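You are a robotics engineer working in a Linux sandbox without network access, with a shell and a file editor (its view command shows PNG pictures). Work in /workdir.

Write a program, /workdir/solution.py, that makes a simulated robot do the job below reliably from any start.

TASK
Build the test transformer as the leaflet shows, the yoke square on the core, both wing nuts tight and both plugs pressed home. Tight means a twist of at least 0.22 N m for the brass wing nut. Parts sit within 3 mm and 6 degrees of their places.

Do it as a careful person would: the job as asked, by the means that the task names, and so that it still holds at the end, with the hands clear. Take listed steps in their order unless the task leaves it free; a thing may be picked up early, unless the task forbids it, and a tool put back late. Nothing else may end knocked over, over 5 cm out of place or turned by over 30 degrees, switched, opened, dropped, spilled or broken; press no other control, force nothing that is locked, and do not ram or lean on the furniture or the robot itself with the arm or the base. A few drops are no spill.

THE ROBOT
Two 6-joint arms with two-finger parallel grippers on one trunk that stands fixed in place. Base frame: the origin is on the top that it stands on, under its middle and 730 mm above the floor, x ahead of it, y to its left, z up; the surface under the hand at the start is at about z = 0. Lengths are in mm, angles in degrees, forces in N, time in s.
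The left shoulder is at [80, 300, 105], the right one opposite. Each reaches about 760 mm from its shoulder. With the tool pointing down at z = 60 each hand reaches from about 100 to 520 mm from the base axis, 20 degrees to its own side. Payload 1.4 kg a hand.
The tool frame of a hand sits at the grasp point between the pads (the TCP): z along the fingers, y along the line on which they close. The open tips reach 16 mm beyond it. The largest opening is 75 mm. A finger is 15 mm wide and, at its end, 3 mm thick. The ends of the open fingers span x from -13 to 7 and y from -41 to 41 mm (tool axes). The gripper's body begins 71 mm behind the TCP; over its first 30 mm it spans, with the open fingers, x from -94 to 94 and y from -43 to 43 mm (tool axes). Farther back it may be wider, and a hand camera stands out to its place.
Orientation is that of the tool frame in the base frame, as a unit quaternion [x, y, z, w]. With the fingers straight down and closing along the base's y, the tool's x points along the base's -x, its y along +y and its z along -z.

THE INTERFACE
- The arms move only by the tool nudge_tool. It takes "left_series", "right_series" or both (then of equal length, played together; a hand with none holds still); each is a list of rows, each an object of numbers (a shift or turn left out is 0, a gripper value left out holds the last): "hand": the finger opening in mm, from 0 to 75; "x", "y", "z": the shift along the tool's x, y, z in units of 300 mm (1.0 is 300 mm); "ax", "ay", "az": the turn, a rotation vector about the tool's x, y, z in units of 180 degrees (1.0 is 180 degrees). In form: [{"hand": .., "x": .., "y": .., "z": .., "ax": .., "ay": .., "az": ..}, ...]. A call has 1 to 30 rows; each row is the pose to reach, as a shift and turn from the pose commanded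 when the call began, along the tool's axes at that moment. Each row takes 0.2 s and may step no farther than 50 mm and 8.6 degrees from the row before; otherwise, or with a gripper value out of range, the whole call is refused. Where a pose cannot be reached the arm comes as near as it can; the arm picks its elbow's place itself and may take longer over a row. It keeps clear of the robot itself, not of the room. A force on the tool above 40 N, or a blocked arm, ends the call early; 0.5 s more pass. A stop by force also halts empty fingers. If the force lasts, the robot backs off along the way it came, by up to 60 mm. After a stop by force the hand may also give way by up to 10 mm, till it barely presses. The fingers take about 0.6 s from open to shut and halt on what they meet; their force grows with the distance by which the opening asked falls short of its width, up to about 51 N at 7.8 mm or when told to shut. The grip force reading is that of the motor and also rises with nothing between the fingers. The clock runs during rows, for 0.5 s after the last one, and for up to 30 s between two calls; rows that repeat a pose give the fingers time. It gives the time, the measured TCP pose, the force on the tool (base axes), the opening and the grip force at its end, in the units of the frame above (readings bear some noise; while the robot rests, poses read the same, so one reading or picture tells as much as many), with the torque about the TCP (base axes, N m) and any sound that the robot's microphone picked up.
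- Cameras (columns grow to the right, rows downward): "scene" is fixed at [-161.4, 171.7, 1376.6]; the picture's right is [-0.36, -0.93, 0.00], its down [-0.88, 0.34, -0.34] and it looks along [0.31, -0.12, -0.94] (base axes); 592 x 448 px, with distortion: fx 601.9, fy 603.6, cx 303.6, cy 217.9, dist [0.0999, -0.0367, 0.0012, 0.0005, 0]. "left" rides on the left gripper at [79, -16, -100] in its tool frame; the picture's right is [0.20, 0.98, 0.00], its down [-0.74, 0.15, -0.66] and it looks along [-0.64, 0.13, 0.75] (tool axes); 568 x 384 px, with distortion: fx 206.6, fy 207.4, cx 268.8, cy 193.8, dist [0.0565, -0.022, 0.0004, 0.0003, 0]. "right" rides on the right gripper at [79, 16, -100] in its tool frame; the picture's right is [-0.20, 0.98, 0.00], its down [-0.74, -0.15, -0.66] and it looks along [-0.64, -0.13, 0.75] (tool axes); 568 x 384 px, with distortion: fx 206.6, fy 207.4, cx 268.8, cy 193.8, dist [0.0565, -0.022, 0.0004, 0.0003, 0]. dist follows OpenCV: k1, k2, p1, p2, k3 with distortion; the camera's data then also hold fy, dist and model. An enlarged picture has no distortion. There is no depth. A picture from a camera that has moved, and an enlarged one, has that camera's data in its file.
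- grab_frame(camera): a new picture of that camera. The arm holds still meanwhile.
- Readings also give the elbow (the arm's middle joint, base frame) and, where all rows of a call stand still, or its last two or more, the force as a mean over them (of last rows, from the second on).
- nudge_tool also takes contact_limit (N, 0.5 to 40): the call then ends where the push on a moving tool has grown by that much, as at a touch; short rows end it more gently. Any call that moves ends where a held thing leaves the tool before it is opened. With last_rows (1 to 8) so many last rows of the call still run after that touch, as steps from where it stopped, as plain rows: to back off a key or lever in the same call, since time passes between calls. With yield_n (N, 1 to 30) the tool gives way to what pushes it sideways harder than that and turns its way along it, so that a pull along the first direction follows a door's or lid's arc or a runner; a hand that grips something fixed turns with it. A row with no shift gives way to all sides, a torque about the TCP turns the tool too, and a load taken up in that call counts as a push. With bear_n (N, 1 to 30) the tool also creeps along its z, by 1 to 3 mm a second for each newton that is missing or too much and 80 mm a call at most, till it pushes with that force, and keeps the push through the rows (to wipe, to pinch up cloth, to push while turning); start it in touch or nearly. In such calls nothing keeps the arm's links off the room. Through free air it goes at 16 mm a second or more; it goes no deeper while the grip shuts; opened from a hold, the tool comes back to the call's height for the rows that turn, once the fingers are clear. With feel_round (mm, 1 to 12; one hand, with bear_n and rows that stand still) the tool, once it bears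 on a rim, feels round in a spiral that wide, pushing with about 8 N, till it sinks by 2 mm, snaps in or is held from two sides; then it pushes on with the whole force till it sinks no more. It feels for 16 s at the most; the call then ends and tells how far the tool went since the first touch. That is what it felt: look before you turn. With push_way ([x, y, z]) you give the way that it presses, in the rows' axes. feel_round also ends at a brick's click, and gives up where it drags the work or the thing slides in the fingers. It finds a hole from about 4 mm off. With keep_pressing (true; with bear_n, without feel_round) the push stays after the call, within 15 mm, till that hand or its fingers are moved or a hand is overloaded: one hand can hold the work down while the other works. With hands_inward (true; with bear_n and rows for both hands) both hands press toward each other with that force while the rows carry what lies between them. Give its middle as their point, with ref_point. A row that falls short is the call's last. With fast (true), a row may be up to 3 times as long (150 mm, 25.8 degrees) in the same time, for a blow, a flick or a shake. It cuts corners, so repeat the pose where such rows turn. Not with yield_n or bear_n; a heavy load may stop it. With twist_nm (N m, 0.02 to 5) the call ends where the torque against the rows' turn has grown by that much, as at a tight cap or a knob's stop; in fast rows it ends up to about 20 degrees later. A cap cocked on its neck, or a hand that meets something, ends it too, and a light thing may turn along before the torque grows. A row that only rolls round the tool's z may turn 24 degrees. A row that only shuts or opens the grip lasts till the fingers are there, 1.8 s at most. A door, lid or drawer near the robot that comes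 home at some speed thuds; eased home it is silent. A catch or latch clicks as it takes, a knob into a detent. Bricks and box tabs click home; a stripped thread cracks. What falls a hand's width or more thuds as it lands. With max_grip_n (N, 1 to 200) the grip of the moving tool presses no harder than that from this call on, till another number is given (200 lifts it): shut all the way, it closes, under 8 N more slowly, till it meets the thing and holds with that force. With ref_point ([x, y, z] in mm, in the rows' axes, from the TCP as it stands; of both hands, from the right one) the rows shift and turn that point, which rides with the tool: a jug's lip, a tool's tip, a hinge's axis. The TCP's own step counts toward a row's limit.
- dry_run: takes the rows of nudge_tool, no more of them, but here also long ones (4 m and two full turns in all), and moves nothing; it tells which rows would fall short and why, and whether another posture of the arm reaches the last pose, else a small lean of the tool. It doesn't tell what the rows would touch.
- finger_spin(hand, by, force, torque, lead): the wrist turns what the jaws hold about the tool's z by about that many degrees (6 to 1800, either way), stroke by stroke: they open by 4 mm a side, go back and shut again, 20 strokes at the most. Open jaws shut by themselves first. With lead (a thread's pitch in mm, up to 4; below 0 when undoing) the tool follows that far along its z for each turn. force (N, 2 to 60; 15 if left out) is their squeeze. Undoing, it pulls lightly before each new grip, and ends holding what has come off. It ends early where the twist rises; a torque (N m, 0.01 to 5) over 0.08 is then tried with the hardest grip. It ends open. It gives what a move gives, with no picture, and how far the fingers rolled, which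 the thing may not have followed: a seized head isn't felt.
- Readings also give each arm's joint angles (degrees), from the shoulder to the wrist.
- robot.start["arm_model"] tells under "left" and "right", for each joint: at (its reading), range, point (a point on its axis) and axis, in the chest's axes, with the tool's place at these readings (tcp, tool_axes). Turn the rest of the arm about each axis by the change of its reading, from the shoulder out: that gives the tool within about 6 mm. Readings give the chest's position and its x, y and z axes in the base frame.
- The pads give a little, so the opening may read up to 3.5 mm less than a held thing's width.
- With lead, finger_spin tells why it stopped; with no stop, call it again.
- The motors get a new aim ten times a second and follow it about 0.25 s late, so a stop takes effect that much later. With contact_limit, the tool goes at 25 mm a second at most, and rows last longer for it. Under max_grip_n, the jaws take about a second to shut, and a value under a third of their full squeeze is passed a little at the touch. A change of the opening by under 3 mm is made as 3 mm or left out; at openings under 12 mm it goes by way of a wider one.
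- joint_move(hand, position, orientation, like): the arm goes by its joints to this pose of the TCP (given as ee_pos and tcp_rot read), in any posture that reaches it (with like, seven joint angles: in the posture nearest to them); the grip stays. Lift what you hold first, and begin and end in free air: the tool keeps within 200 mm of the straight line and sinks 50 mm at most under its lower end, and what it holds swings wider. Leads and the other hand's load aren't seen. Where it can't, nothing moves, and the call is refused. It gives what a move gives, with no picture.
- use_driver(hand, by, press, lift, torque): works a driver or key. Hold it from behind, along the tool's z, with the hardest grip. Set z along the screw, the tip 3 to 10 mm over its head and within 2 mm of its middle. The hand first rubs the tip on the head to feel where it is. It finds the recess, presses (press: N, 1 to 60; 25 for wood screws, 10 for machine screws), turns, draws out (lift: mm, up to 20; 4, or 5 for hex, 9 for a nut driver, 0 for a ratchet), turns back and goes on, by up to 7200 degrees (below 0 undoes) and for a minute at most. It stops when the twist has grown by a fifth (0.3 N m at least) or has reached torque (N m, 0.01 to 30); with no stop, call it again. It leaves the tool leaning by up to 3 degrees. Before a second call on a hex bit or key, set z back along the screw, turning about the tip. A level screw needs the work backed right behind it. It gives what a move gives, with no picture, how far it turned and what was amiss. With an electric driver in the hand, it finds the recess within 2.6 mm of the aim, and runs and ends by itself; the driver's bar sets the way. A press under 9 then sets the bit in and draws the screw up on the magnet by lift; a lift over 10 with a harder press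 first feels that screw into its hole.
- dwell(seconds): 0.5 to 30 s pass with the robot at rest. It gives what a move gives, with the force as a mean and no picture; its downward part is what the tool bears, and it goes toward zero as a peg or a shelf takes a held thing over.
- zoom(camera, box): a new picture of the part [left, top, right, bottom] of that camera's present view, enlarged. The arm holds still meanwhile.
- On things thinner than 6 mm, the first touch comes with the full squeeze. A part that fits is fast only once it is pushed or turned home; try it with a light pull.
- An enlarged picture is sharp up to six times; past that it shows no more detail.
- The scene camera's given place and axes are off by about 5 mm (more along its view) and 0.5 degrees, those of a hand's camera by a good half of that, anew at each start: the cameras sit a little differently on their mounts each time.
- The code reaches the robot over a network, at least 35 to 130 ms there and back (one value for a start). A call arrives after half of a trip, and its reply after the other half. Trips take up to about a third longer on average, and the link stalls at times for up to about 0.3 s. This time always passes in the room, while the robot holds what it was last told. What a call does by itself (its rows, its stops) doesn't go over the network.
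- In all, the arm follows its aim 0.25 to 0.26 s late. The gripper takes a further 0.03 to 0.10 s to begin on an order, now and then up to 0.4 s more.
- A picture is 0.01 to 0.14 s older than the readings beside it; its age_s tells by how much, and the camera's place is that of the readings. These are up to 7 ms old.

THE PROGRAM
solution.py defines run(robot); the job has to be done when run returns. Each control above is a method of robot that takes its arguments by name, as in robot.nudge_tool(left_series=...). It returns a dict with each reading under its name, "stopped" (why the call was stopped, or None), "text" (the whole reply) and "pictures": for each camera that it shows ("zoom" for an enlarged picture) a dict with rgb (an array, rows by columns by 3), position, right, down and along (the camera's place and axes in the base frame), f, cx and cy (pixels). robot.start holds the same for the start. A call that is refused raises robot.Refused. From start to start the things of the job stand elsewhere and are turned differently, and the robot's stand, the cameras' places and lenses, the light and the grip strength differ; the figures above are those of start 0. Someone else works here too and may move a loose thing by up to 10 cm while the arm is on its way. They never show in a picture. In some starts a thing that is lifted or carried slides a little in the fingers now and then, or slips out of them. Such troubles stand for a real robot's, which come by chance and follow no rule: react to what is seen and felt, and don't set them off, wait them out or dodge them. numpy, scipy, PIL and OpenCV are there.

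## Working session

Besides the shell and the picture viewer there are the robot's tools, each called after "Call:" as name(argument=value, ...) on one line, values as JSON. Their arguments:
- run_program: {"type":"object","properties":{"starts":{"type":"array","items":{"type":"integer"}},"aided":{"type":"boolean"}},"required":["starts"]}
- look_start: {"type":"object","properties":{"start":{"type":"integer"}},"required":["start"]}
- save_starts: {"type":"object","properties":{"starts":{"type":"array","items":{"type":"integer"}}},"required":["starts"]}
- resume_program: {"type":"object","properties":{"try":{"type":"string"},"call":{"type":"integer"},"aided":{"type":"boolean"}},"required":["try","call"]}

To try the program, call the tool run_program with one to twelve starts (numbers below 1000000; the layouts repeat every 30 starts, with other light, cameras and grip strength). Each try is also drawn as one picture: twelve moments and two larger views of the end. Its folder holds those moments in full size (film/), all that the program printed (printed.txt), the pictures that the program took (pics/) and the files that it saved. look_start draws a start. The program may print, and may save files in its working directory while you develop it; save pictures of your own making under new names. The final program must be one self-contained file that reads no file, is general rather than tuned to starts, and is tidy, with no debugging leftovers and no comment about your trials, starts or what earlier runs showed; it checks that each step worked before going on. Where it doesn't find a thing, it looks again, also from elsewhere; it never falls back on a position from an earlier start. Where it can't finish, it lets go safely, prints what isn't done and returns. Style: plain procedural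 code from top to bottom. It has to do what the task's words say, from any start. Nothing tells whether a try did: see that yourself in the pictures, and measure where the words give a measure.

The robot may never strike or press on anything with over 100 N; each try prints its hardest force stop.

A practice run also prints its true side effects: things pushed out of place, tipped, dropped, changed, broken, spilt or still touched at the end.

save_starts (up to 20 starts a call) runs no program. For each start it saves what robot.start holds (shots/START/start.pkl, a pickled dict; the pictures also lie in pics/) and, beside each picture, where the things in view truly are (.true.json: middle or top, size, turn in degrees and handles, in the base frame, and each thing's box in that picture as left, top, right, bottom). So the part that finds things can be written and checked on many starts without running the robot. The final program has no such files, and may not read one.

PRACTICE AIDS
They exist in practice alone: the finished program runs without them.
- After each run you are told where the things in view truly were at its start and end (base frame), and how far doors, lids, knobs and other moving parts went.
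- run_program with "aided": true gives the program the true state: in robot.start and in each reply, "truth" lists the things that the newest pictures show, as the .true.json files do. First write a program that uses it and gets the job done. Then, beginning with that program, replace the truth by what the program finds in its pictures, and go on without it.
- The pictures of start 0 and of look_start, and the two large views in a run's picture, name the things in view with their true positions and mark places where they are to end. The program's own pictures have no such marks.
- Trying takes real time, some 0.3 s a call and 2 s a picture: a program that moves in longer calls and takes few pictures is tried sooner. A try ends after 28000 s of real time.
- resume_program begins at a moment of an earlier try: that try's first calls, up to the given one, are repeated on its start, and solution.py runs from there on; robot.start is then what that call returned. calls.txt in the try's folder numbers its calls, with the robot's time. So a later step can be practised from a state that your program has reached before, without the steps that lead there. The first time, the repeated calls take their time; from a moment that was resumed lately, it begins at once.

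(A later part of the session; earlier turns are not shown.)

```bash
cd /workdir && cat src/00_head* src/65_find*
```

```text
"""Builds the test transformer of the leaflet with two arms and their hand cameras.

Every part is a small solid model whose edges are fitted to enlarged pictures. The
fits also calibrate the arms, whose readings are off by degrees, and guide each part
onto its place. Lengths are in mm, angles in degrees, poses are 4 x 4 matrices.
"""
from contextlib import suppress
from functools import lru_cache

import cv2
import numpy as np
from scipy.spatial import ConvexHull
from scipy.spatial.transform import Rotation

cv2.setNumThreads(1)
EYE = np.eye(4)
SIDES = ("left", "right")
S = {}  # all that is known at present: readings, commands, calibration, parts


# ---------------------------------------------------------------- poses

def shift(x=0.0, y=0.0, z=0.0):
    pose = np.eye(4)
    pose[:3, 3] = x, y, z
    return pose


def turn(axis, degrees):
    i, j = {"x": (1, 2), "y": (2, 0), "z": (0, 1)}[axis]
    pose = np.eye(4)
    pose[i, i] = pose[j, j] = np.cos(np.radians(degrees))
    pose[j, i] = np.sin(np.radians(degrees))
    pose[i, j] = -pose[j, i]
    return pose


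def inv(pose):
    back = np.eye(4)
    back[:3, :3] = pose[:3, :3].T
    back[:3, 3] = -pose[:3, :3].T @ pose[:3, 3]
    return back


def apply(pose, points):
    return np.asarray(points, float) @ pose[:3, :3].T + pose[:3, 3]


def from_six(six):
    """The pose of a shift and a rotation vector."""
    pose = shift(*six[:3])
    pose[:3, :3] = cv2.Rodrigues(np.radians(np.asarray(six[3:], float)))[0]
    return pose


def to_six(pose):
    return np.r_[pose[:3, 3], np.degrees(Rotation.from_matrix(pose[:3, :3]).as_rotvec())]


def carry(pose):
    """The matrix that takes a small shift and turn from a pose's own frame into the outer one."""
    x, y, z = np.radians(pose[:3, 3])
    matrix = np.kron(np.eye(2), pose[:3, :3])
    matrix[:3, 3:] = np.array([[0, -z, y], [z, 0, -x], [-y, x, 0]]) @ pose[:3, :3]
    return matrix


def spread(*deviations):
    return np.diag(np.square(deviations, dtype=float))


def between(a, b, share):
    return a @ from_six(share * to_six(inv(a) @ b))


def apart(a, b):
    """How far two poses are from each other: (mm, degrees)."""
    six = to_six(inv(a) @ b)
    return norm(six[:3]), norm(six[3:])


def miss_of(pose, place):
    """The shift and the turn, along the base's axes, that take a place to a pose."""
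    return np.r_[(pose - place)[:3, 3], to_six(pose @ inv(place))[3:]]


def moved(pose, six):
    """A pose shifted, and turned about its own origin, along the base's axes."""
    return shift(*pose[:3, 3]) @ from_six(six) @ shift(*-pose[:3, 3]) @ pose


def norm(v):
    return np.linalg.norm(v, axis=-1)


def unit(v):
    return v / np.maximum(norm(v), 1e-9)[..., None]


def wrap(degrees, period=360.0):
    return (degrees + period / 2) % period - period / 2


def bearing(v):
    return np.degrees(np.arctan2(v[1], v[0]))


# ---------------------------------------------------------------- finding the stand and the parts

# All things on the board, the large ones first, since they are then ruled out in the search for the small.
KINDS = {"stand": "stand", "red coil": "red coil", "blue coil": "blue coil", "plate": "plate", "bar": "bar",
         "plate rack": "plate rack", "bar rack": "bar rack", "yoke": "yoke", "holder": "holder",
         "left spacer": "spacer", "right spacer": "spacer", "lamp plug": "lamp plug",
         "bridging plug": "bridging plug", "left nut": "nut", "right nut": "nut"}
LOOSE = [name for name in KINDS if name not in ("stand", "plate rack", "bar rack", "holder")]
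PERIODS = {"spacer": 90, "red coil": 360, "blue coil": 360}  # the turns after which parts look the same; else 180
SMALL = ("nut", "lamp plug", "bridging plug")


def begin(robot):
    S.clear()
    S.update(robot=robot, errors=np.zeros(39), stand=EYE, sightings=[], headroom=180, done=[], left={}, right={})
    S["parts"] = {name: {"kind": kind, "shape": SHAPES[kind], "pose": None, "seat": None, "last": None,
                         "refuted": [], "bad grips": []} for name, kind in KINDS.items()}
    note_readings(robot.start)
    for side in SIDES:
        arm, lens = S[side], robot.start["pictures"][side]
        mount = inv(arm["reading"]) @ camera_pose(lens)
        arm.update({"aim": arm["joints"], "opening": arm["width"], "holds": None, "grip": None, "lens": lens,
                    "droop": np.zeros(6), "adrift": False, "read mount": mount, "mount": mount,
                    "mat": mat_tint(tints(lens["rgb"]))})


def spot_stand():
    """Finds the stand roughly with the scene camera. The arms make way if they hide it."""
    lens, shape = S["robot"].start["pictures"]["scene"], SHAPES["stand"]
    area = np.array([(150, -290), (520, 290)])
    points = apply(inv(camera_pose(lens)), block(*area.T, (0, 0)))
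    best, seen = 0.45, None
    for outward in (None, 0, 40, -30):
        for side, s in zip(SIDES, (1, -1)):
            if outward is not None:
                raised = np.r_[S[side]["joints"][0], PARKED[side][1:]]
                play(side, rows_along([S[side]["joints"], raised, PARKED[side] + (s * outward, 0, 0, 0, 0, 0)]))
        shot = S["robot"].zoom(camera="scene", box=box_around(lens, points))["pictures"]["zoom"]
        picture, camera = prepare(shot, mat_tint(tints(shot["rgb"]))), camera_pose(shot)
        depths = depth_map(picture, [])
        found = sorted(guesses(shape, [(EYE, range(-30, 31, 10))], picture, camera, depths, area), key=lambda g: -g[0])
        for _, pose, step in found[:4]:
            fit = match(shape, inv(camera) @ pose, picture, [], planar_doubt(shape, pose, step, step, 15, 1, 1, 5), 0.7, depths)
            note("spot", fit)
            if fit["worth"] > best:
                best, seen = fit["worth"], camera @ fit["pose"]
        if best > 0.62:
            break
    if seen is not None:
        S["errors"][36:] = *seen[:2, 3], bearing(seen[:2, 0])
        S["error doubt"] = spread(*ARM_DOUBT, *ARM_DOUBT, 14, 14, 2)
        S["parts"]["stand"].update(seat=EYE, pose=stand_pose())
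    return seen is not None


def find_fingertips(side):
    """Corrects the camera's place on the hand by the open fingertips."""
    arm = S[side]
    back, half = inv(arm["read mount"]), arm["width"] / 2
    pictures = [enlarge(side, apply(back, block((-10, 8), (y - 5, y + 5), (0, 20)))) for y in (-half, half)]
    doubt = carry(arm["read mount"]) @ spread(3, 3, 5, 0.1, 0.1, 0.1) @ carry(arm["read mount"]).T
    tips = tips_model(arm["width"])
    fits = [refine(tips, shift(x, y, z) @ back, pictures, [], doubt, (30, 22, 15, 10, 6, 4, 3), back)
            for x in (-3.5, 0, 3.5) for y in (-3, 0, 3) for z in (-8, 0, 8)]
    best = max(fits, key=lambda fit: fit["met"])
    print("tips", side, round(best["met"], 2), (best["pose"] @ inv(back))[:3, 3].round(1))
    if best["met"] > 0.72:
        arm["mount"] = inv(best["pose"])
    return best["met"] > 0.72


def see_stand(side, about=(0, 0, 70), radius=130):
    """Looks at the stand from where the hand is, and calibrates by it. Tells whether it showed."""
    picture = enlarge(side, around(apply(inv(camera_at(side)) @ stand_pose(), about), radius))
    doubt = 2 * sight_doubt(side, picture["joints"], stand_pose())
    fit = match(S["parts"]["stand"]["shape"], inv(camera_of(picture)) @ stand_pose(), picture,
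                screens_for(picture, ["stand"]), doubt, 0.7)
    note("stand", fit)
    if fit["met"] < 0.58 or fit["count"] < 40:
        return False
    doubt = np.linalg.inv(fit["information"] + 1e-3 * np.eye(6))
    S["sightings"].append((side, picture["joints"], fit["pose"] @ inv(S["stand"]), doubt, None))
    calibrate()
    return True


def follow_stand(side):
    """Looks whether the stand has been moved, with all that is on it, and notes that."""
    built = {name: part for name, part in S["parts"].items() if part["seat"] is not None}
    middle, shape = apply(stand_pose(), (-10, 0, 50)), built["stand"]["shape"]
    if not (park(other_side(side)) and go_and_see(side, middle, (300, 260, 230), unit(np.array((6, 0, -8))))):
        return
    picture = enlarge(side, around(apply(inv(camera_at(side)), middle), 190))
    camera, screens, fits = camera_of(picture), screens_for(picture, built), []
    found = guesses(shape, [(EYE, range(-40, 41, 10))], picture, camera, depth_map(picture, screens), board_area(60))
    for _, pose, step in [(1, stand_pose(), 6), *sorted(found, key=lambda guess: -guess[0])[:4]]:
        for unsure in (step, 2):
            mounted = [(part["shape"], inv(camera) @ pose @ part["seat"], 0.7) for part in built.values()
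                       if part["shape"] is not shape]
            fit = match(shape, inv(camera) @ pose, picture, screens + mounted,
                        planar_doubt(shape, pose, unsure, unsure, 2, 0.6, 0.6, unsure / 2), 0.7)
            pose = level(camera @ fit["pose"], 0)
        fits.append((fit["met"] * min(1, fit["count"] / 100), pose))
    met, pose = max(fits, key=lambda entry: entry[0])
    note("FOLLOW STAND", met, miss_of(pose, stand_pose()))
    if met > 0.65 and (np.array(apart(pose, stand_pose())) > (3.5, 1.5)).any():
        S["stand"] = inv(board_pose()) @ pose
        for part in built.values():
            part["pose"] = pose @ part["seat"]


def calibrate_arm(side):
    """Shows the stand to a hand's camera from several sides."""
    inward, tips, count = (-1 if side == "left" else 1), False, 0
    for way in ((7, 0, -7), (4, 4 * inward, -8), (0, 7 * inward, -7), (6, 3 * inward, -6), (2, 0, -9)):
        if (count < 3 or not tips) and go_and_see(side, apply(stand_pose(), (-10, 0, 60)), (260, 230, 200), unit(np.array(way))):
            tips = tips or find_fingertips(side)
            count += see_stand(side, (-10, 0, 60), 150)
    return tips and count >= 2


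def board_area(margin=0.0):
    return board_pose()[:2, 3] + np.array([(-150 - margin, -445 - margin), (185, 445 + margin)])


def over_mat(pose):
    low, high = board_area(-20)
    return ((low < pose[:2, 3]) & (pose[:2, 3] < high)).all()


def overlaps(name, pose):
    """Whether a part at this pose would lie deep inside a thing that is known."""
    others = things_around("holder" if "plug" in name else None)[1:]
    return gap(held_balls(S["parts"][name]["shape"], EYE), pose, others) < -4.5


def pins_show(shape, pose, picture, screens):
    """How much speaks for a plug's pins being where this pose has them; 0 if they would be hidden."""
    points = apply(pose, [(0, y, -z) for y in (-9.5, 9.5) for z in np.linspace(3, 14, 12)])
    points -= 2.2 * unit(points)
    pixels = to_pixels(picture, points)
    seen = in_picture(picture, pixels) & ~hidden(points, [(shape, pose, -0.2), *screens])
    return np.mean(seen * (look_up(paint_map(picture, "brass"), pixels, 2) - 0.3))


def search(name, pictures, usual=True, starts=(), floor=MAT):
    """Looks for a part at these poses and all over the pictures, and notes where it lies if it is there."""
    part, found, tried, fits = S["parts"][name], [], [], []
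    shape, small = part["shape"], part["kind"] in SMALL
    ways = rests(part["kind"])[:1 + small + (part["kind"] == "nut") if usual else None]
    ways, part["pose"] = [(shift(0, 0, floor - MAT) @ rest, turns) for rest, turns in ways], None
    for picture in pictures:
        screens = screens_for(picture, ["stand"] * (floor > MAT))
        view = picture, screens, depth_map(picture, screens)
        found += [(*guess, view) for guess in guesses(shape, ways, picture, camera_of(picture), view[2], board_area(55 * small))]
    found.sort(key=lambda guess: -guess[0])
    for score, pose, step, (picture, screens, depths) in [(2, pose, 4.0, view) for pose in starts] + found:
        if len(tried) == 10 or score < max(0.35, 0.7 * found[0][0] if found else 0):
            break
        if any(seen is picture and apart(pose, other)[0] < 15 and apart(pose, other)[1] < 25 for seen, other in tried):
            continue
        tried.append((picture, pose))
        doubt = planar_doubt(shape, pose, step, step, 3, 1 + 5 * small, 1 + 5 * small, 7)
        both = [match(shape, inv(camera_of(picture)) @ pose, picture, screens, doubt, 0.8, depths)]
        if name == "bridging plug":
            both.append(judge(dict(both[0], pose=both[0]["pose"] @ shift(0, 0, 26) @ turn("y", 180)), shape, picture, depths))
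        for fit in both:
            pose, worth = camera_of(picture) @ fit["pose"], fit["worth"] * min(1, fit["seen"] + 0.15)
            if worth > 0.56 and (score == 2 or not overlaps(name, pose)):
                worth += 0.7 * pins_show(shape, fit["pose"], picture, screens) if "plug" in name else 0
                worth *= 0.8 ** sum(norm(pose[:3, 3] - place) < 15 for place in part["refuted"])
                fits.append((worth, fit, picture))
    note("search " + name, max(fits, key=lambda entry: entry[0])[1] if fits else None)
    if fits:
        note_pose(name, *max(fits, key=lambda entry: entry[0])[1:])
    return bool(fits)


def note_pose(name, fit, picture):
    """Notes where a part was seen. One that lies level on the mat or its rack also calibrates the arm."""
    part, pose = S["parts"][name], camera_of(picture) @ fit["pose"]
    height = rests(part["kind"])[0][0][2, 3]
    sure = part["kind"] not in SMALL and fit["worth"] > 0.75 and fit["seen"] > 0.7
    if sure and abs(pose[2, 3] - height) < 5 and apart(pose, level(pose, height))[1] < 3:
        doubt = np.linalg.inv(fit["information"] + 1e-3 * np.eye(6)) + spread(0, 0, 0.5, 0.2, 0.2, 0)
        S["sightings"].append((picture["side"], picture["joints"], fit["pose"], doubt, height))
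        calibrate()
    part["pose"] = pose = camera_of(picture) @ fit["pose"]
    if name + " rack" in S["parts"] and S["parts"][name + " rack"]["pose"] is None and abs(pose[2, 3] - MAT - 12) < 5:
        S["parts"][name + " rack"]["pose"] = level(pose, MAT)


def survey(side, places, distances=(290, 250, 215)):
    """Pictures of these places on the board."""
    pictures = []
    for x, y in places:
        target = apply(board_pose(), (x, y, MAT))
        if go_and_see(side, target, distances):
            pictures.append(enlarge(side, apply(inv(camera_at(side)), target + block((-100, 100), (-125, 125), (0, 0)))))
    return pictures


def at_rest(kind, pose):
    """The pose in which a part would rest that was seen like this, or None if it is near none."""
    middle = SHAPES[kind]["corners"].mean(0)
    for rest, _ in rests(kind):
        spin = pose[:3, :3] @ rest[:3, :3].T
        near = turn("z", bearing((spin[0, 0] + spin[1, 1], spin[1, 0] - spin[0, 1]))) @ rest
        miss = apply(pose, middle) - apply(near, middle)
        if abs(miss[2]) < 4 and apart(pose, near)[1] < (11 if kind == "nut" else 6):
            return shift(*miss[:2]) @ near
    return None


def frame_part(side, shape, pose, margin):
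    """An enlarged picture of a model at this pose."""
    corners = shape["corners"]
    return enlarge(side, apply(inv(camera_at(side)) @ pose, corners + margin * np.sign(corners - corners.mean(0))))


def see_part(side, name, unsure=4.0):
    """Looks at a loose part from where the hand is. Tells whether it is still about where it was."""
    part = S["parts"][name]
    shape, rest = part["shape"], at_rest(part["kind"], part["pose"])
    pose, tilt = (part["pose"], 5) if rest is None else (rest, 1)
    if unsure > 3 and part["kind"] in SMALL:
        return search(name, [frame_part(side, shape, pose, 12 + 2 * unsure)], False, [pose])
    picture = frame_part(side, shape, pose, 4 + 2 * unsure)
    doubt = planar_doubt(shape, pose, unsure, unsure, 3 if rest is None else 1.5, tilt, tilt, 1 + unsure)
    fit = match(shape, inv(camera_of(picture)) @ pose, picture, screens_for(picture, [name]), doubt, 0.8)
    note("see " + name, fit)
    if fit["worth"] > 0.56:
        note_pose(name, fit, picture)
    return fit["worth"] > 0.56


def near_side(pose):
    return "left" if pose[1, 3] > stand_pose()[1, 3] else "right"


def over_stand(pose):
    return (np.abs(apply(inv(stand_pose()), pose[:3, 3])[:2]) < (60, 115)).all()


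def look_round(usual=True, aside=0):
    """Pictures the whole board, and finds all that is loose on it anew."""
    pictures = []
    for side, s in zip(SIDES, (1, -1)):
        park(other_side(side))
        places = ((-50, 130), (95, 130), (95, 270), (95, 390), (-50, 390), (-50, 270))
        pictures += survey(side, [(x - aside, s * (y - aside)) for x, y in places])
    park("right")
    loose = [name for name, part in S["parts"].items() if part["seat"] is None and "rack" not in name]
    for name in loose:
        S["parts"][name]["pose"] = None
    for name in loose:
        if not search(name, pictures) and not usual:
            search(name, pictures, False)


def grip_doubt(side, scale):
    """How a held part may have slid and swung between the pads."""
    lever = carry(inv(S[side]["grip"]) @ shift(0, 0, 8))
    return lever @ spread(scale, 0.7, scale, 1.0, 2 * scale, 1.0) @ lever.T


def note_grip(side, grip, slack=1.0):
    """Notes how a part was seen in the hand, but for what the pads would not let it do."""
    arm, pad = S[side], shift(0, 0, 8)
    most = np.array([99, slack, 99, 2.5 * slack, 180, 2.5 * slack])
    slip = np.clip(to_six(inv(pad) @ grip @ arm["taken at"] @ pad), -most, most)
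    arm["grip"] = pad @ from_six(slip) @ inv(arm["taken at"] @ pad)


def see_held(side, unsure=2.0):
    """Looks how the part sits in the hand. Tells whether it is there."""
    arm = S[side]
    shape, back = S["parts"][arm["holds"]]["shape"], inv(arm["mount"])
    picture = frame_part(side, shape, tool_at(side) @ arm["grip"], 4 + 2 * unsure)
    screens = [(hand_model(round(picture["width"])), back, 1.5)]
    for scale in (unsure, 3 * unsure):
        fit = match(shape, back @ arm["grip"], picture, screens, grip_doubt(side, scale), 0.75)
        note("held " + arm["holds"], fit)
        if fit["worth"] > 0.55 or (fit["met"] > 0.68 and fit["worth"] > 0.4):
            print("   moved in hand", to_six(shift(0, 0, -8) @ arm["mount"] @ fit["pose"] @ inv(arm["grip"]) @ shift(0, 0, 8)).round(1))
            note_grip(side, arm["mount"] @ fit["pose"])
            return True
    return False


def note(what, fit=None, *more):
    if isinstance(fit, dict): print("%6.1f %s met %.2f like %.2f seen %.2f n %d" % (S.get("time", 0), what, fit["met"], fit["like"], fit["seen"], fit["count"]))
    else: print("%6.1f" % S.get("time", 0), what, *([] if fit is None else [fit]), *more)
```

```bash
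cd /workdir && cat src/70_grips* 
```

```text
# ---------------------------------------------------------------- choosing a grip

ALONG_X, ALONG_Y, ALONG_Z = turn("z", 90), EYE, turn("x", 90)
HUB = 11  # the height of a nut's hub
COIL_SITES = ([(shift(x, 0, z) @ ALONG_Y, 56, (x != 0) * 8 + (z < 9) * 8) for x in (0, -16, 16) for z in (48.75, 1.25)]
              + [(shift(x, y, 25) @ ALONG_Z, 50, 8) for x, y in ((0, 20), (0, -20), (18, 0), (0, 0))])
# Where the pads may meet a part: (a frame whose y is the line on which they close, the width there, a cost).
SITES = {"spacer": [(shift(0, 0, 6) @ way, 48, 0) for way in (ALONG_X, ALONG_Y)],
         "red coil": COIL_SITES, "blue coil": COIL_SITES,
         "plate": [(shift(0, y, 4.5) @ ALONG_X, 48, abs(y) / 4) for y in (0, -20, 20)],
         "yoke": [(shift(0, 0, 17) @ ALONG_X, 26, 0)],
         "bar": [(shift(0, 0, 6) @ ALONG_X, 22, 0)],
         "nut": [(shift(0, 0, 14), 34, 0)],
         "lying nut": [(shift(x, 0, 5.5) @ ALONG_Z, HUB, 0) for x in (-4.6, 4.6)],
         "bridging plug": [(shift(0, 0, 15), 32, 0), (shift(0, 0, 17) @ ALONG_X, 13, 3)],
         "lamp plug": [(shift(0, 0, 10), 32, 0), (shift(0, 0, 11) @ ALONG_X, 13, 3)]}
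# The points of a pad (x, z) that may come to lie on a site; the farther from its edges, the better.
PAD = [(-2, 0), (-1, 4), (0, 7)] + [(x, z) for z in (9, 10, 11, 12, 13) for x in (-3, 0, 3)]
ROOMY, NARROW = 13, 6  # by how much the fingers open beyond a part's width


@lru_cache(maxsize=None)
def grips(kind):
    """All grips on a kind of part: the tool's poses in its frame, the widths and the costs."""
    rows = [(site @ turn("y", angle) @ turn("z", flip) @ shift(-x, 0, -z), width, cost + (z / 6.5) ** 2 + abs(x) / 6)
            for site, width, cost in SITES[kind] for angle in range(0, 360, 5) for flip in (0, 180)
            for x, z in ([(0.5, 13.3)] if kind == "lying nut" else PAD)]
    tools, widths, costs = (np.array(column) for column in zip(*rows))
    return tools, widths, costs + 15 * tools[:, 1, 2] ** 2 * (kind == "lying nut")  # aslant, a finger wedges between the wings


def lying_nut(name, pose):
    return S["parts"][name]["kind"] == "nut" and pose[2, 2] < 0.7


def strain(side, tools, rises):
    """What it costs an arm to have the tool at these poses and above them; infinite where it can't."""
    spare = np.min([leeway(side, joints_for(side, shift(0, 0, rise) @ tools)) for rise in rises], axis=0)
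    tilt = np.degrees(np.arccos(np.clip(-tools[..., 2, 2], -1, 1)))
    return np.where((spare > 2.5) & (tilt < 80), 0.5 * np.maximum(9 - spare, 0) + (tilt / 35) ** 2, np.inf)


def crowding(side, tools, openings, things, rises):
    """What it costs to have the arm this near to things, here and on its way up; infinite where it touches."""
    links = np.min([link_gaps(side, np.nan_to_num(joints_for(side, shift(0, 0, rise) @ tools)), things)
                    for rise in {rises[0], rises[-1]}], axis=0)
    costs = np.where(links > 8, np.maximum(18 - links, 0) / 2, np.inf)
    for opening in np.unique(openings):
        own, balls = openings == opening, hand_balls(side, min(opening, 75))
        least = np.min([gaps(balls, shift(0, 0, rise) @ tools[own], things[1:], 6) for rise in rises], axis=0)
        free = (least > 0.2) & (gaps(balls, tools[own], things[:1], 1) > -0.3)
        costs[own] += np.where(free, 5 * (1 - least / 6) ** 2, np.inf)
    return costs


def above_mat(tools, widths):
    tips = np.array([(x, s, z) for x, z in ((6, 16), (-5, 16), (-75, -45), (97, -107)) for s in (-1, 1)], float)
    heights = tools[..., 2, [0, 2]] @ tips[:, [0, 2]].T + tools[..., 2, 3:]
    return heights.min(-1) - np.abs(tools[..., 2, 1]) * (widths / 2 + 5) > MAT - 0.3


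def cheapest(costs, more):
    """The index with the least cost once a further cost is added, which is only worked out where it matters."""
    order = np.argsort(costs)[:np.isfinite(costs).sum()]
    best, least = None, np.inf
    for first in range(0, min(len(order), 6000), 150):
        some = order[first:first + 150]
        if costs[some[0]] >= least:
            break
        totals = costs[some] + more(some)
        if totals.min() < least:
            best, least = some[totals.argmin()], totals.min()
    return best, least


def choose_grip(side, name, start, goals, entry, goal_costs=0.0):
    """The best grip for taking a part from a pose to one of the goals: (cost, side, tool in the part, width, goal)."""
    goals = shift(0, 0, 20) @ start[None] if goals is None else goals
    part = S["parts"][name]
    tools, widths, costs = grips("lying nut" if lying_nut(name, start) else part["kind"])
    itself = (part["shape"], inv(start))
    for bad_side, bad, penalty in part["bad grips"]:
        costs = costs + penalty * (bad_side == side) * ((tools[:, :3, :3] * bad[:3, :3]).sum((1, 2)) > 2.85)
    costs = costs + np.where(above_mat(start @ tools, widths) | (not over_mat(start)), strain(side, start @ tools, (0, 60)), np.inf)
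    tools, widths, costs = (column[np.isfinite(costs)] for column in (tools, widths, costs))
    ends = goals[:, None] @ tools
    costs = np.where(above_mat(ends, widths), costs + strain(side, ends, (0, entry + 25)), np.inf)
    overlook = ends[..., 2, :3] @ (S[side]["mount"][:3, 3] - (0, 0, 10))
    costs += np.where(overlook > 12, np.maximum(75 - overlook, 0) / 6 + 8 * (overlook < 45), np.inf)
    if part["kind"] in SMALL and entry < 10:  # from straight above, a part hides the stud or the sockets
        costs += 0.8 * np.maximum(overlook - 116, 0)
    costs += np.reshape(goal_costs, (-1, 1))
    things = things_around(name)

    def more(some):
        goal, grip = np.unravel_index(some, costs.shape)
        taking = crowding(side, start @ tools[grip], widths[grip] + NARROW, things, (0, 12, 30, 60))
        taking += np.minimum(crowding(side, start @ tools[grip], widths[grip] + 30, things, (60, 80, 105)), 20)
        taking += crowding(side, start @ tools[grip], widths[grip] + 14, things[:1] + [itself], (0, 12))
        leaving = crowding(side, ends[goal, grip], widths[grip] + NARROW, things, np.arange(0, entry + 20, 14))
        if lying_nut(name, start):
            leaving += crowding(side, ends[goal, grip] @ shift(0, 0, -16), widths[grip] + ROOMY, things, (0, 25))
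        return taking + np.maximum(leaving, crowding(side, ends[goal, grip], widths[grip], things, (0,)))

    best, cost = cheapest(costs.ravel(), more)
    if best is None:
        return np.inf, side, None, None, None
    goal, grip = np.unravel_index(best, costs.shape)
    far_side = (start[1, 3] + goals[goal][1, 3] - 2 * stand_pose()[1, 3]) * (-1 if side == "left" else 1)
    return cost + 4 * (far_side > 0), side, tools[grip], widths[grip], goals[goal]


def free_spots(name, near):
    """Places on the mat with room to put a part down and take it anew: in turn handy for one arm and for both."""
    part, things = S["parts"][name], things_around(name)[1:]
    places = np.array([board_pose() @ shift(x, y, 25) for x in range(-115, 111, 25) for y in range(-385, 386, 35)])
    room = gaps(np.zeros((1, 4)), places, things, 170) - min(np.ptp(part["shape"]["corners"], axis=0).max() / 2, 45)
    spans = np.array([norm(places[:, :2, 3] - SHOULDER[side][:2, 3]) for side in SIDES])
    costs = np.maximum(70 - room, 0) + 0.08 * norm(places[:, :2, 3] - near[:2])
    spots, usable = [], room > 15
    for strain_ in (0.2 * np.abs(spans.min(0) - 290), 0.4 * spans.max(0)) * 2:
        if usable.any():
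            spots.append(places[np.where(usable, costs + strain_, np.inf).argmin(), :2, 3])
            usable &= norm(places[:, :2, 3] - spots[-1]) > 55
    return spots


def stops_at(name, spot):
    """The poses in which a part may be left at this place, clear of other things."""
    part = S["parts"][name]
    ways = [rest for rest, _ in rests(part["kind"]) if rest[2, 3] < MAT + 0.1 or part["kind"] not in ("plate", "bar")]
    stops = np.array([shift(*spot) @ turn("z", angle) @ shift(*-apply(rest, part["shape"]["corners"].mean(0))[:2]) @ rest
                      for rest in (ways[:1] if "plug" in name else ways) for angle in range(0, 360, 30)])
    return stops[gaps(held_balls(part["shape"], EYE), stops, things_around(name)[1:]) > 8]


def stages_at(name, spot, goals, entry):
    """The poses in which a part may be left here on its way to the goals, and what going on from them costs.

    A lying nut is left on the rim of its hub, from where it tips upright.
    """
    part = S["parts"][name]
    if lying_nut(name, part["pose"]):
        stops = [shift(*spot, 2) @ turn("z", angle) @ resting(part["shape"], turn("y", lean))
                 for angle in ROUND for lean in (30, -30)]
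        return np.array(stops), np.zeros(len(stops))
    stops = stops_at(name, spot)
    onward = np.array([min(choose_grip(side, name, stop, goals, entry)[0] for side in SIDES) for stop in stops])
    good = stops[np.isfinite(onward)]
    nearness = [min((apart(stop, other)[1] for other in good), default=np.inf) for stop in stops]
    return stops, np.minimum(onward, 60 + np.array(nearness) / 3)


def plan(name, goals, entry):
    """The next move that brings a part toward one of its goals, or None, and whether it ends there.

    Where no grip suits both ends, the part is first put down elsewhere, turned or stood up.
    """
    start = S["parts"][name]["pose"]
    direct = min((choose_grip(side, name, start, goals, entry) for side in SIDES), key=lambda move: move[0])
    best, least = (direct[1:], True), direct[0]
    takers = [side for side in SIDES if least > 22 and np.isfinite(choose_grip(side, name, start, None, 0)[0])]
    for rank, spot in enumerate(free_spots(name, start[:3, 3]) if takers else []):
        if least < 25 + 10 * rank:
            break
        stops, onward = stages_at(name, spot, goals, entry)
        for side in takers if np.isfinite(onward).any() else []:
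            move = choose_grip(side, name, start, stops, 35, onward)
            if move[0] < least:
                best, least = (move[1:], False), move[0]
    return best if np.isfinite(least) else (None, False)


def plan_push(side, name):
    """A push with shut fingers that gives a cramped part more room: the tool's pose at its start, and its shift."""
    part = S["parts"][name]
    things, points = things_around(name), held_balls(part["shape"], EYE)
    middle = apply(part["pose"], part["shape"]["corners"].mean(0))
    outline = apply(part["pose"], points[:, :3]) - middle
    height = max(middle[2] + outline[:, 2].min(), MAT) + 5
    funnel = np.array([(0, 0, z, radius) for z, radius in ((30, 0), (60, 25), (100, 60))], float)
    slants = [(tilt, 0) for tilt in (-15, 0, 12, 24, 36)] + [(10, lean) for lean in (-35, -20, 20, 35)]
    turns = np.array([pointing(heading, *slant) for heading in range(0, 360, 15) for slant in slants])
    pushes = []
    for angle in range(0, 360, 15):
        way = turn("z", angle)[:3, 0]
        behind = -(outline @ way)[np.abs(outline @ turn("z", angle)[:3, 1]) < 12].min()
        for length in (25, 45, 70):
            passed = gaps(points, np.array([shift(*way * d) @ part["pose"] for d in np.linspace(0, length, 8)]), things[1:])
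            end = middle + way * length
            room = min(passed[-1], 20) + 0.4 * gaps(funnel, shift(*end[:2])[None], things[1:], 40)[0] - 0.05 * length
            inside = np.minimum(end[:2] - board_area()[0], board_area()[1] - (60, 0) - end[:2]).min()
            if passed.min() > min(passed[0], 3) - 1.5:
                pushes.append((room + 0.4 * min(inside - 45, 0), way, behind, length))
    for _, way, behind, length in sorted(pushes, key=lambda push: -push[0])[:25]:
        tools = np.vstack([shift(*(middle - way * (behind + d))[:2], height) @ turns @ shift(0, 0, -14) for d in (8, 15)])
        costs = strain(side, tools, (0, 50))
        tools, costs, shut = tools[np.isfinite(costs)], costs[np.isfinite(costs)], np.zeros(np.isfinite(costs).sum(), int)
        costs += crowding(side, tools, shut, things + [(part["shape"], inv(part["pose"]))], (0, 15, 30, 50))
        for along in np.linspace(0, length + 7, 4)[1:]:
            tools, shut, costs = (column[np.isfinite(costs)] for column in (tools, shut, costs))
            later = shift(*way * along) @ tools
            costs += strain(side, later, (0,)) + crowding(side, later, shut, things, (0,))
        if np.isfinite(costs).any():
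            return tools[costs.argmin()], way * (length + 7)
    return None, None
```

```bash
cd /workdir && cat src/75_handle*
```

```text
# ---------------------------------------------------------------- taking and leaving parts

def tips_height(tool):
    return apply(tool, [(6, 0, 16), (-5, 0, 16)])[:, 2].min()


def room_to_open(side, name, tool, width):
    """How wide the fingers may open round a part without touching its neighbours."""
    things = things_around(name)[1:]
    for opening in range(min(width + ROOMY, 75), width + NARROW, -2):
        balls = hand_balls(side, opening)
        if min(gap(balls, shift(0, 0, rise) @ tool, things) for rise in (0, 12, 30)) > (opening - width) / 2 - 2:
            return opening
    return width + NARROW


def above(side, tool, height):
    """The pose that much over this one, or as far over it as the arm reaches."""
    heights = [h for h in np.arange(height, 0, -4.0) if leeway(side, joints_for(side, shift(0, 0, h) @ tool)) > 0.5]
    return shift(0, 0, max(heights, default=0)) @ tool


def rise(side, height):
    return glide(side, above(side, tool_at(side), height), 14)


def holding(side):
    """Whether the fingers are as far apart as the held part is wide."""
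    arm = S[side]
    return bool(arm["holds"]) and -5 < arm["width"] - arm["held width"] < 3


def held_pose(side):
    return tool_at(side) @ S[side]["grip"]


def lift_off(side):
    """Raises the held part from the mat, or off the legs of the core."""
    pose = held_pose(side)
    return rise(side, max(45, 130 - pose[2, 3]) if over_stand(pose) else 45)


def let_go(side, pose, height):
    """Takes the load off the arm, leaves the part at this pose, and raises the hand.

    A nut that was held by its hub may stay wedged on a finger. It then counts as held again.
    """
    arm = S[side]
    name, arm["holds"] = arm["holds"], None
    by_hub, tipping = arm["held width"] == HUB, abs(tool_at(side)[2, 1]) > 0.7
    play(side, [arm["joints"]])
    open_to(side, HUB + ROOMY if by_hub and tipping else room_to_open(side, name, tool_at(side), arm["held width"]), 2)
    S["parts"][name].update(pose=pose, last=pose)
    if tipping:
        glide(side, tool_at(side) @ shift(0, 0, -16), 5)
    if not rise(side, height) and by_hub and not open_to(side, 0) and arm["width"] > HUB - 5:
        note("WEDGED", arm["width"])
        arm["holds"], S["parts"][name]["pose"] = name, None


def blame(side, name, grip, penalty):
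    """Makes a grip that has failed dearer from now on."""
    S["parts"][name]["bad grips"].append((side, grip, penalty))
    return False


def pick(side, name, grip, width):
    """Takes a part up with this grip, after a look from above and one from near. Tells whether it is held."""
    arm, part = S[side], S["parts"][name]
    planned, opening = part["pose"], room_to_open(side, name, part["pose"] @ grip, width)
    top = apply(planned, part["shape"]["corners"])[:, 2].max() - tips_height(planned @ grip)
    part["last"] = planned
    park(other_side(side))
    if not travel(side, joints_for(side, shift(0, 0, min(60, top + 45)) @ planned @ grip), opening):
        return blame(side, name, grip, 20)
    for unsure, height in ((5.0, top + 5), (2.0, 0)):
        if not see_part(side, name, unsure) and height:
            part["pose"] = None
            part["refuted"].append(planned[:3, 3])
            return False
        part["pose"] = nearest_alike(part["kind"], part["pose"], planned)
        if max(apart(planned @ grip, part["pose"] @ grip)) > 14:
            print("   elsewhere", apart(planned @ grip, part["pose"] @ grip))
            return False
        if glide(side, shift(0, 0, height) @ part["pose"] @ grip, 10 if height else 6):
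            rise(side, 40)
            return blame(side, name, grip, 20)
    print("   at part", to_six(inv(part["pose"] @ grip) @ tool_at(side)), (tool_at(side) - part["pose"] @ grip)[2, 3].round(1))
    arm.update({"holds": name, "held width": width, "taken at": grip, "source": part["pose"]})
    note_grip(side, inv(tool_at(side)) @ part["pose"], 0.0)
    open_to(side, 0, 4)
    print("   closed", name, arm["width"], "of", width)
    if not holding(side):
        let_go(side, part["pose"], 50)
        if arm["holds"] or not see_part(side, name, 8.0):
            part["pose"] = None
        return blame(side, name, grip, 5)
    part["pose"] = None
    lift_off(side)
    return holding(side) and (see_held(side) or width == HUB) or blame(side, name, grip, 5)


def nearest_alike(kind, pose, other):
    """Of the poses in which a part looks the same as in this one, that which is nearest to the other."""
    alike = [pose @ turn("z", angle) for angle in range(0, 360, PERIODS.get(kind, 180))]
    return min(alike, key=lambda pose: apart(pose, other)[1])


def carry_to(side, pose):
    """Carries the held part to this pose in free air."""
    return travel(side, joints_for(side, pose @ inv(S[side]["grip"]))) and holding(side)


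def bear_down(side, pose, forces):
    """Lowers the held part to this pose, pressing with one force after the other. Gives how far it stays above."""
    arm = S[side]
    tool, point = pose @ inv(arm["grip"]), arm["grip"][:3, 3]
    path = line(side, tool_at(side), tool, 9)
    for force in forces:
        force += WEIGHTS.get(arm["holds"], 0)
        if play(side, path + [path[-1]], loads=[downward(0)] * len(path) + [downward(force)], point=point):
            break
        print("   borne", force, miss_of(held_pose(side), pose))
        if (held_pose(side) - pose)[2, 3] < 0.8:
            break
        path = path[-1:]
    return (held_pose(side) - pose)[2, 3]


def placing_costs(side, poses, entry):
    """What it costs to bring the held part to these poses as it now sits in the hand; infinite where it can't."""
    arm = S[side]
    tools, things = poses @ inv(arm["grip"]), things_around(arm["holds"])
    least = np.min([gaps(hand_balls(side, arm["held width"]), shift(0, 0, rise) @ tools, things, 6)
                    for rise in np.arange(0, entry + 1, 14)], axis=0)
    spare = np.min([leeway(side, joints_for(side, shift(0, 0, rise) @ tools)) for rise in (0, entry + 12)], axis=0)
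    return np.where((least > -1.5) & (spare > 0.5), 6 - least + np.maximum(6 - spare, 0), np.inf)


def put_down(side, pose):
    """Sets the held part on the mat. Tells whether it did."""
    if not carry_to(side, above(side, pose @ inv(S[side]["grip"]), 55) @ S[side]["grip"]):
        return False
    see_held(side)
    if not np.isfinite(placing_costs(side, pose[None], 10)[0]):
        return False
    bear_down(side, shift(0, 0, -3) @ pose, [1.0])
    if holding(side):
        let_go(side, level(pose, MAT) if pose[2, 2] > 0.7 and "nut" in S[side]["holds"] else pose, 60)
    return not S[side]["holds"]


def free_hand(side):
    """Empties a hand after a step has gone wrong: puts down what it holds, or notes where that fell."""
    arm = S[side]
    name = arm["holds"]
    for _ in range(3):
        if holding(side):
            if over_stand(held_pose(side)) or held_pose(side)[2, 3] < 45:
                lift_off(side)
            park(other_side(side))
            see_held(side, 3.0)
            stops = [stop for spot in free_spots(name, arm["source"][:3, 3]) for stop in stops_at(name, spot)]
            stops = np.array([arm["source"]] * (not over_stand(arm["source"])) + stops).reshape(-1, 4, 4)
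            costs = placing_costs(side, stops, 25) + np.linspace(0, 6, len(stops))
            if np.isfinite(costs).any():
                put_down(side, stops[costs.argmin()])
    if arm["holds"] and not holding(side):
        fell, arm["holds"] = held_pose(side), None
        note("FELL " + name, fell[:3, 3])
        S["parts"][name].update(pose=None, last=fell)
        open_to(side, arm["held width"] + NARROW)
        rise(side, 40)


def see_fallen(side, name, pose):
    """Looks for a part on the stand, straight under the pose at which it left the hand."""
    shape, fits = S["parts"][name]["shape"], []
    if "nut" in name and see_nut(side, name, shift(0, 0, 162 - pose[2, 3]) @ pose, 8.0) is not None:
        return
    picture = frame_part(side, shape, shift(0, 0, -30) @ pose, 45)
    back, screens = inv(camera_of(picture)), screens_for(picture)
    depths, doubt = depth_map(picture, screens), planar_doubt(shape, pose, 4, 4, 5, 7, 7, 7)
    for height in np.arange(pose[2, 3], 25, -11.0):
        fits.append(match(shape, back @ shift(0, 0, height - pose[2, 3]) @ pose, picture, screens, doubt, 0.7, depths))
    fit = max(fits, key=lambda fit: fit["worth"] * min(1, fit["seen"] + 0.4), default=None)
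    note("fallen " + name, fit)
    if fit and fit["worth"] > 0.62:
        S["parts"][name]["pose"] = camera_of(picture) @ fit["pose"]


def find(name):
    """Looks for a part round where it last was, and then all over the board. Tells whether it was found."""
    part = S["parts"][name]
    if (last := part["last"]) is not None:
        side, (x, y, _) = near_side(last), apply(inv(board_pose()), last[:3, 3])
        for eye in (side, other_side(side)) if over_stand(last) else ():
            if part["pose"] is None and park(other_side(eye)) and watch(eye, name, last):
                see_fallen(eye, name, last)
        for place in ((x, y), (x - 60, y + 40), (x + 60, y - 40)):
            if part["pose"] is None and park(other_side(side)):
                pictures = survey(side, [np.clip(place, (-90, -400), (110, 400))])
                if not search(name, pictures, False) and over_stand(last):
                    search(name, pictures, False, floor=FOOT)
    for aside in (0, 45):
        if part["pose"] is None:
            look_round(False, aside)
    return part["pose"] is not None


def push(name):
    """Looks at an awkward part and pushes it into the open. Tells whether that gave anything to go on with."""
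    part = S["parts"][name]
    side, before = near_side(part["pose"]), part["pose"]
    park(other_side(side))
    if go_and_see(side, before[:3, 3], (170, 210, 250)) and not see_part(side, name, 5.0):
        part["pose"] = before
    if norm((part["pose"] - before)[:3, 3]) > 10:
        return True
    tool, way = plan_push(side, name)
    if tool is None or not travel(side, joints_for(side, shift(0, 0, 50) @ tool), 0):
        return False
    note("PUSH " + name, way)
    if not glide(side, tool):
        glide(side, shift(*way) @ tool, 6)
        glide(side, shift(*way - 4 * unit(way)) @ tool)
    part.update(pose=None, last=shift(*way) @ before)
    rise(side, 60)
    open_to(side, 60)
    return True


def make_room(name):
    """Helps a part that can't be gripped: pushes it, or else moves a loose neighbour. Tells whether it could."""
    if push(name):
        return True
    place = S["parts"][name]["pose"][:3, 3]
    near = sorted((norm(part["pose"][:3, 3] - place), other) for other, part in S["parts"].items()
                  if other != name and other in LOOSE and part["seat"] is None and part["pose"] is not None)
    for other in [other for distance, other in near if distance < 130]:
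        start = S["parts"][other]["pose"]
        for spot in free_spots(other, start[:3, 3]):
            cost, side, grip, width, stop = min((choose_grip(side, other, start, stops_at(other, spot), 35) for side in SIDES),
                                                key=lambda move: move[0])
            if np.isfinite(cost):
                if pick(side, other, grip, width):
                    put_down(side, stop)
                free_hand(side)
                return True
        if push(other):
            return True
    return False


# ---------------------------------------------------------------- guiding a part onto its seat

def see_pair(eye, name, pose, doubt, base):
    """Sees a part near this pose and the base that it goes on in one picture. Gives both poses, or None."""
    shape, below = S["parts"][name]["shape"], S["parts"][base]
    margin = 14 if S["parts"][name]["kind"] in SMALL else 30
    picture = frame_part(eye, shape, shift(0, 0, -margin / 2) @ pose, margin)
    camera, screens = camera_of(picture), screens_for(picture, [name, base])
    back = inv(camera)
    upper = match(shape, back @ pose, picture, screens + [(below["shape"], back @ below["pose"], -0.7)], doubt, 0.7)
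    note("pair " + name, upper)
    if upper["met"] < 0.55 or upper["worth"] < 0.35:
        return None
    doubt = 2 * sight_doubt(eye, picture["joints"], below["pose"]) + (base != "stand") * spread(0.6, 0.6, 0.4, 0.4, 0.4, 1.5)
    lower = match(below["shape"], back @ below["pose"], picture, screens + [(shape, upper["pose"], 0.7)], doubt, 0.55)
    note("pair " + base, lower)
    if lower["met"] < 0.5 or lower["count"] < 18:
        return None
    return camera @ upper["pose"], camera @ lower["pose"]


def compare(side, eye, base, seat):
    """The pose of the held part's seat as the holding arm reckons it, or None if that doesn't show."""
    arm = S[side]
    doubt = grip_doubt(side, 1.0) + (eye != side) * spread(2, 2, 2, 0.7, 0.7, 0.7)
    pair = see_pair(eye, arm["holds"], held_pose(side), doubt, base) if holding(side) else None
    if pair is None and holding(side) and see_held(side, 3.0):
        pair = see_pair(eye, arm["holds"], held_pose(side), doubt, base)
    if pair is None:
        return None
    note_grip(side, inv(tool_at(side)) @ pair[0])
    return held_pose(side) @ inv(pair[0]) @ pair[1] @ seat


def thread_on(side, eye, base, seat, entry):
    """Dabs with the held part till it has dipped below the entry, the height at which it could catch.

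    Each miss is seen and made up for in the next dab. Gives the seat's pose once the part is in line.
    """
    arm, offset, random = S[side], np.zeros(6), np.random.default_rng(int(S["time"]))
    corners = S["parts"][arm["holds"]]["shape"]["corners"] * (0.5, 0.8, 0)
    depth, plug = np.interp(entry, (0, 7, 20), (3, 8, 10)), "plug" in arm["holds"]
    for attempt in range(16):
        place = compare(side, eye, base, seat)
        if place is None:
            return None
        miss, height = miss_of(held_pose(side), place), (apply(held_pose(side), corners) - apply(place, corners))[:, 2].max()
        if attempt and abs(height - entry) < 3.5:  # it is known to rest at the entry, which tells how far off it is
            sight = (held_pose(side) - camera_at(eye))[:3, 3]
            place = shift(*sight / sight[2] * (height - entry)) @ place
            miss = miss_of(held_pose(side), place)
        print("   dab", attempt, "miss", miss, "height %.1f" % height, "entry", entry)
        if attempt and (height < entry - 3.5 and norm(miss[:2]) < 2.5 if entry else miss[2] < 1.5 and norm(miss[:2]) < 1.2):
            return place
        if plug and attempt > 3 and norm(miss[:2]) < 0.6:
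            return place
        if attempt:
            offset = np.clip(offset - 0.6 * miss * (1, 1, 0, 1, 1, 1), -3, 3)
        stray = np.r_[random.normal(0, min(0.08 * attempt, 0.9), 2), 0, 0, 0, 0]
        tool = moved(place, offset + stray) @ inv(arm["grip"])
        lifted = shift(0, 0, max(entry + 5 - miss[2], 0)) @ tool_at(side)
        over, down = shift(0, 0, entry + 4) @ tool, shift(0, 0, entry - depth) @ tool
        path = line(side, tool_at(side), lifted, 9)[-1:] + line(side, lifted, over, 6) + line(side, over, down, 4)
        if play(side, path + path[-1:] * plug, loads=[downward(0)] * len(path) + [downward(1.5)], point=arm["grip"][:3, 3]):
            return None
    return None


def watch(eye, name, pose):
    """Brings a hand's camera to where it sees a part on the stand from the front and from its own side."""
    near = S["parts"][name]["kind"] in SMALL
    way = unit(np.array([5, -4 if eye == "left" else 4, -5]))
    return go_and_see(eye, pose[:3, 3], (190, 230, 270) if near else (270, 300, 240), way)


def set_on(side, base, seat, entry):
    """Brings the held part onto its seat and leaves it there. Tells whether it did."""
    name, goal = S[side]["holds"], S["parts"][base]["pose"] @ seat
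    if not (carry_to(side, shift(0, 0, entry + 12) @ goal) and see_held(side)):
        return False
    snap("over " + name)
    eyes = [other_side(side), side] if name in ("yoke", "bar") else [side, other_side(side)]
    for eye in (eyes[0], eyes[0], eyes[1]):
        if not holding(side) or not np.isfinite(placing_costs(side, goal[None], entry)[0]):
            return False
        if eye != side and not watch(eye, name, shift(0, 0, entry / 2) @ goal):
            continue
        see_stand(eye, (0, 0.6 * (goal - stand_pose())[1, 3], 100), 125)
        place = thread_on(side, eye, base, seat, entry)
        if place is None:
            continue
        if push_in(side, eye, base, seat, place) if "plug" in name else bear_down(side, place, (1.5, 4, 8)) < 2:
            if holding(side):
                let_go(side, held_pose(side) if "plug" in name else goal, max(entry + 20, 40))
                return True
    return False


def seen_on(eye, name, base):
    """The pose of a part in the frame of its base, as a hand's camera sees both from where it is; or None."""
    part = S["parts"][name]
    doubt = 2 * sight_doubt(eye, S[eye]["joints"], part["pose"]) + spread(1, 1, 2.5, 1, 1, 1.5)
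    pair = see_pair(eye, name, part["pose"], doubt, base)
    return None if pair is None else inv(pair[1]) @ pair[0]


def inspect(eye, name, base):
    """Looks at a part on its base, if need be from elsewhere too. Gives its pose in the base's frame, or None."""
    part = S["parts"][name]
    seen = seen_on(eye, name, base)
    for side in (eye, other_side(eye)):
        if seen is None and park(other_side(side)) and watch(side, name, part["pose"]):
            seen = seen_on(side, name, base)
    part["pose"] = None if seen is None else S["parts"][base]["pose"] @ seen
    return seen


def sits(name, seen, seat):
    """Whether a part that was seen at this pose is on its seat."""
    miss = miss_of(nearest_alike(S["parts"][name]["kind"], seen, seat), seat)
    print("   sits?", name, miss)
    return norm(miss[:2]) < 2.2 and abs(miss[2]) < 2.0 and norm(miss[3:]) < 4.0
```

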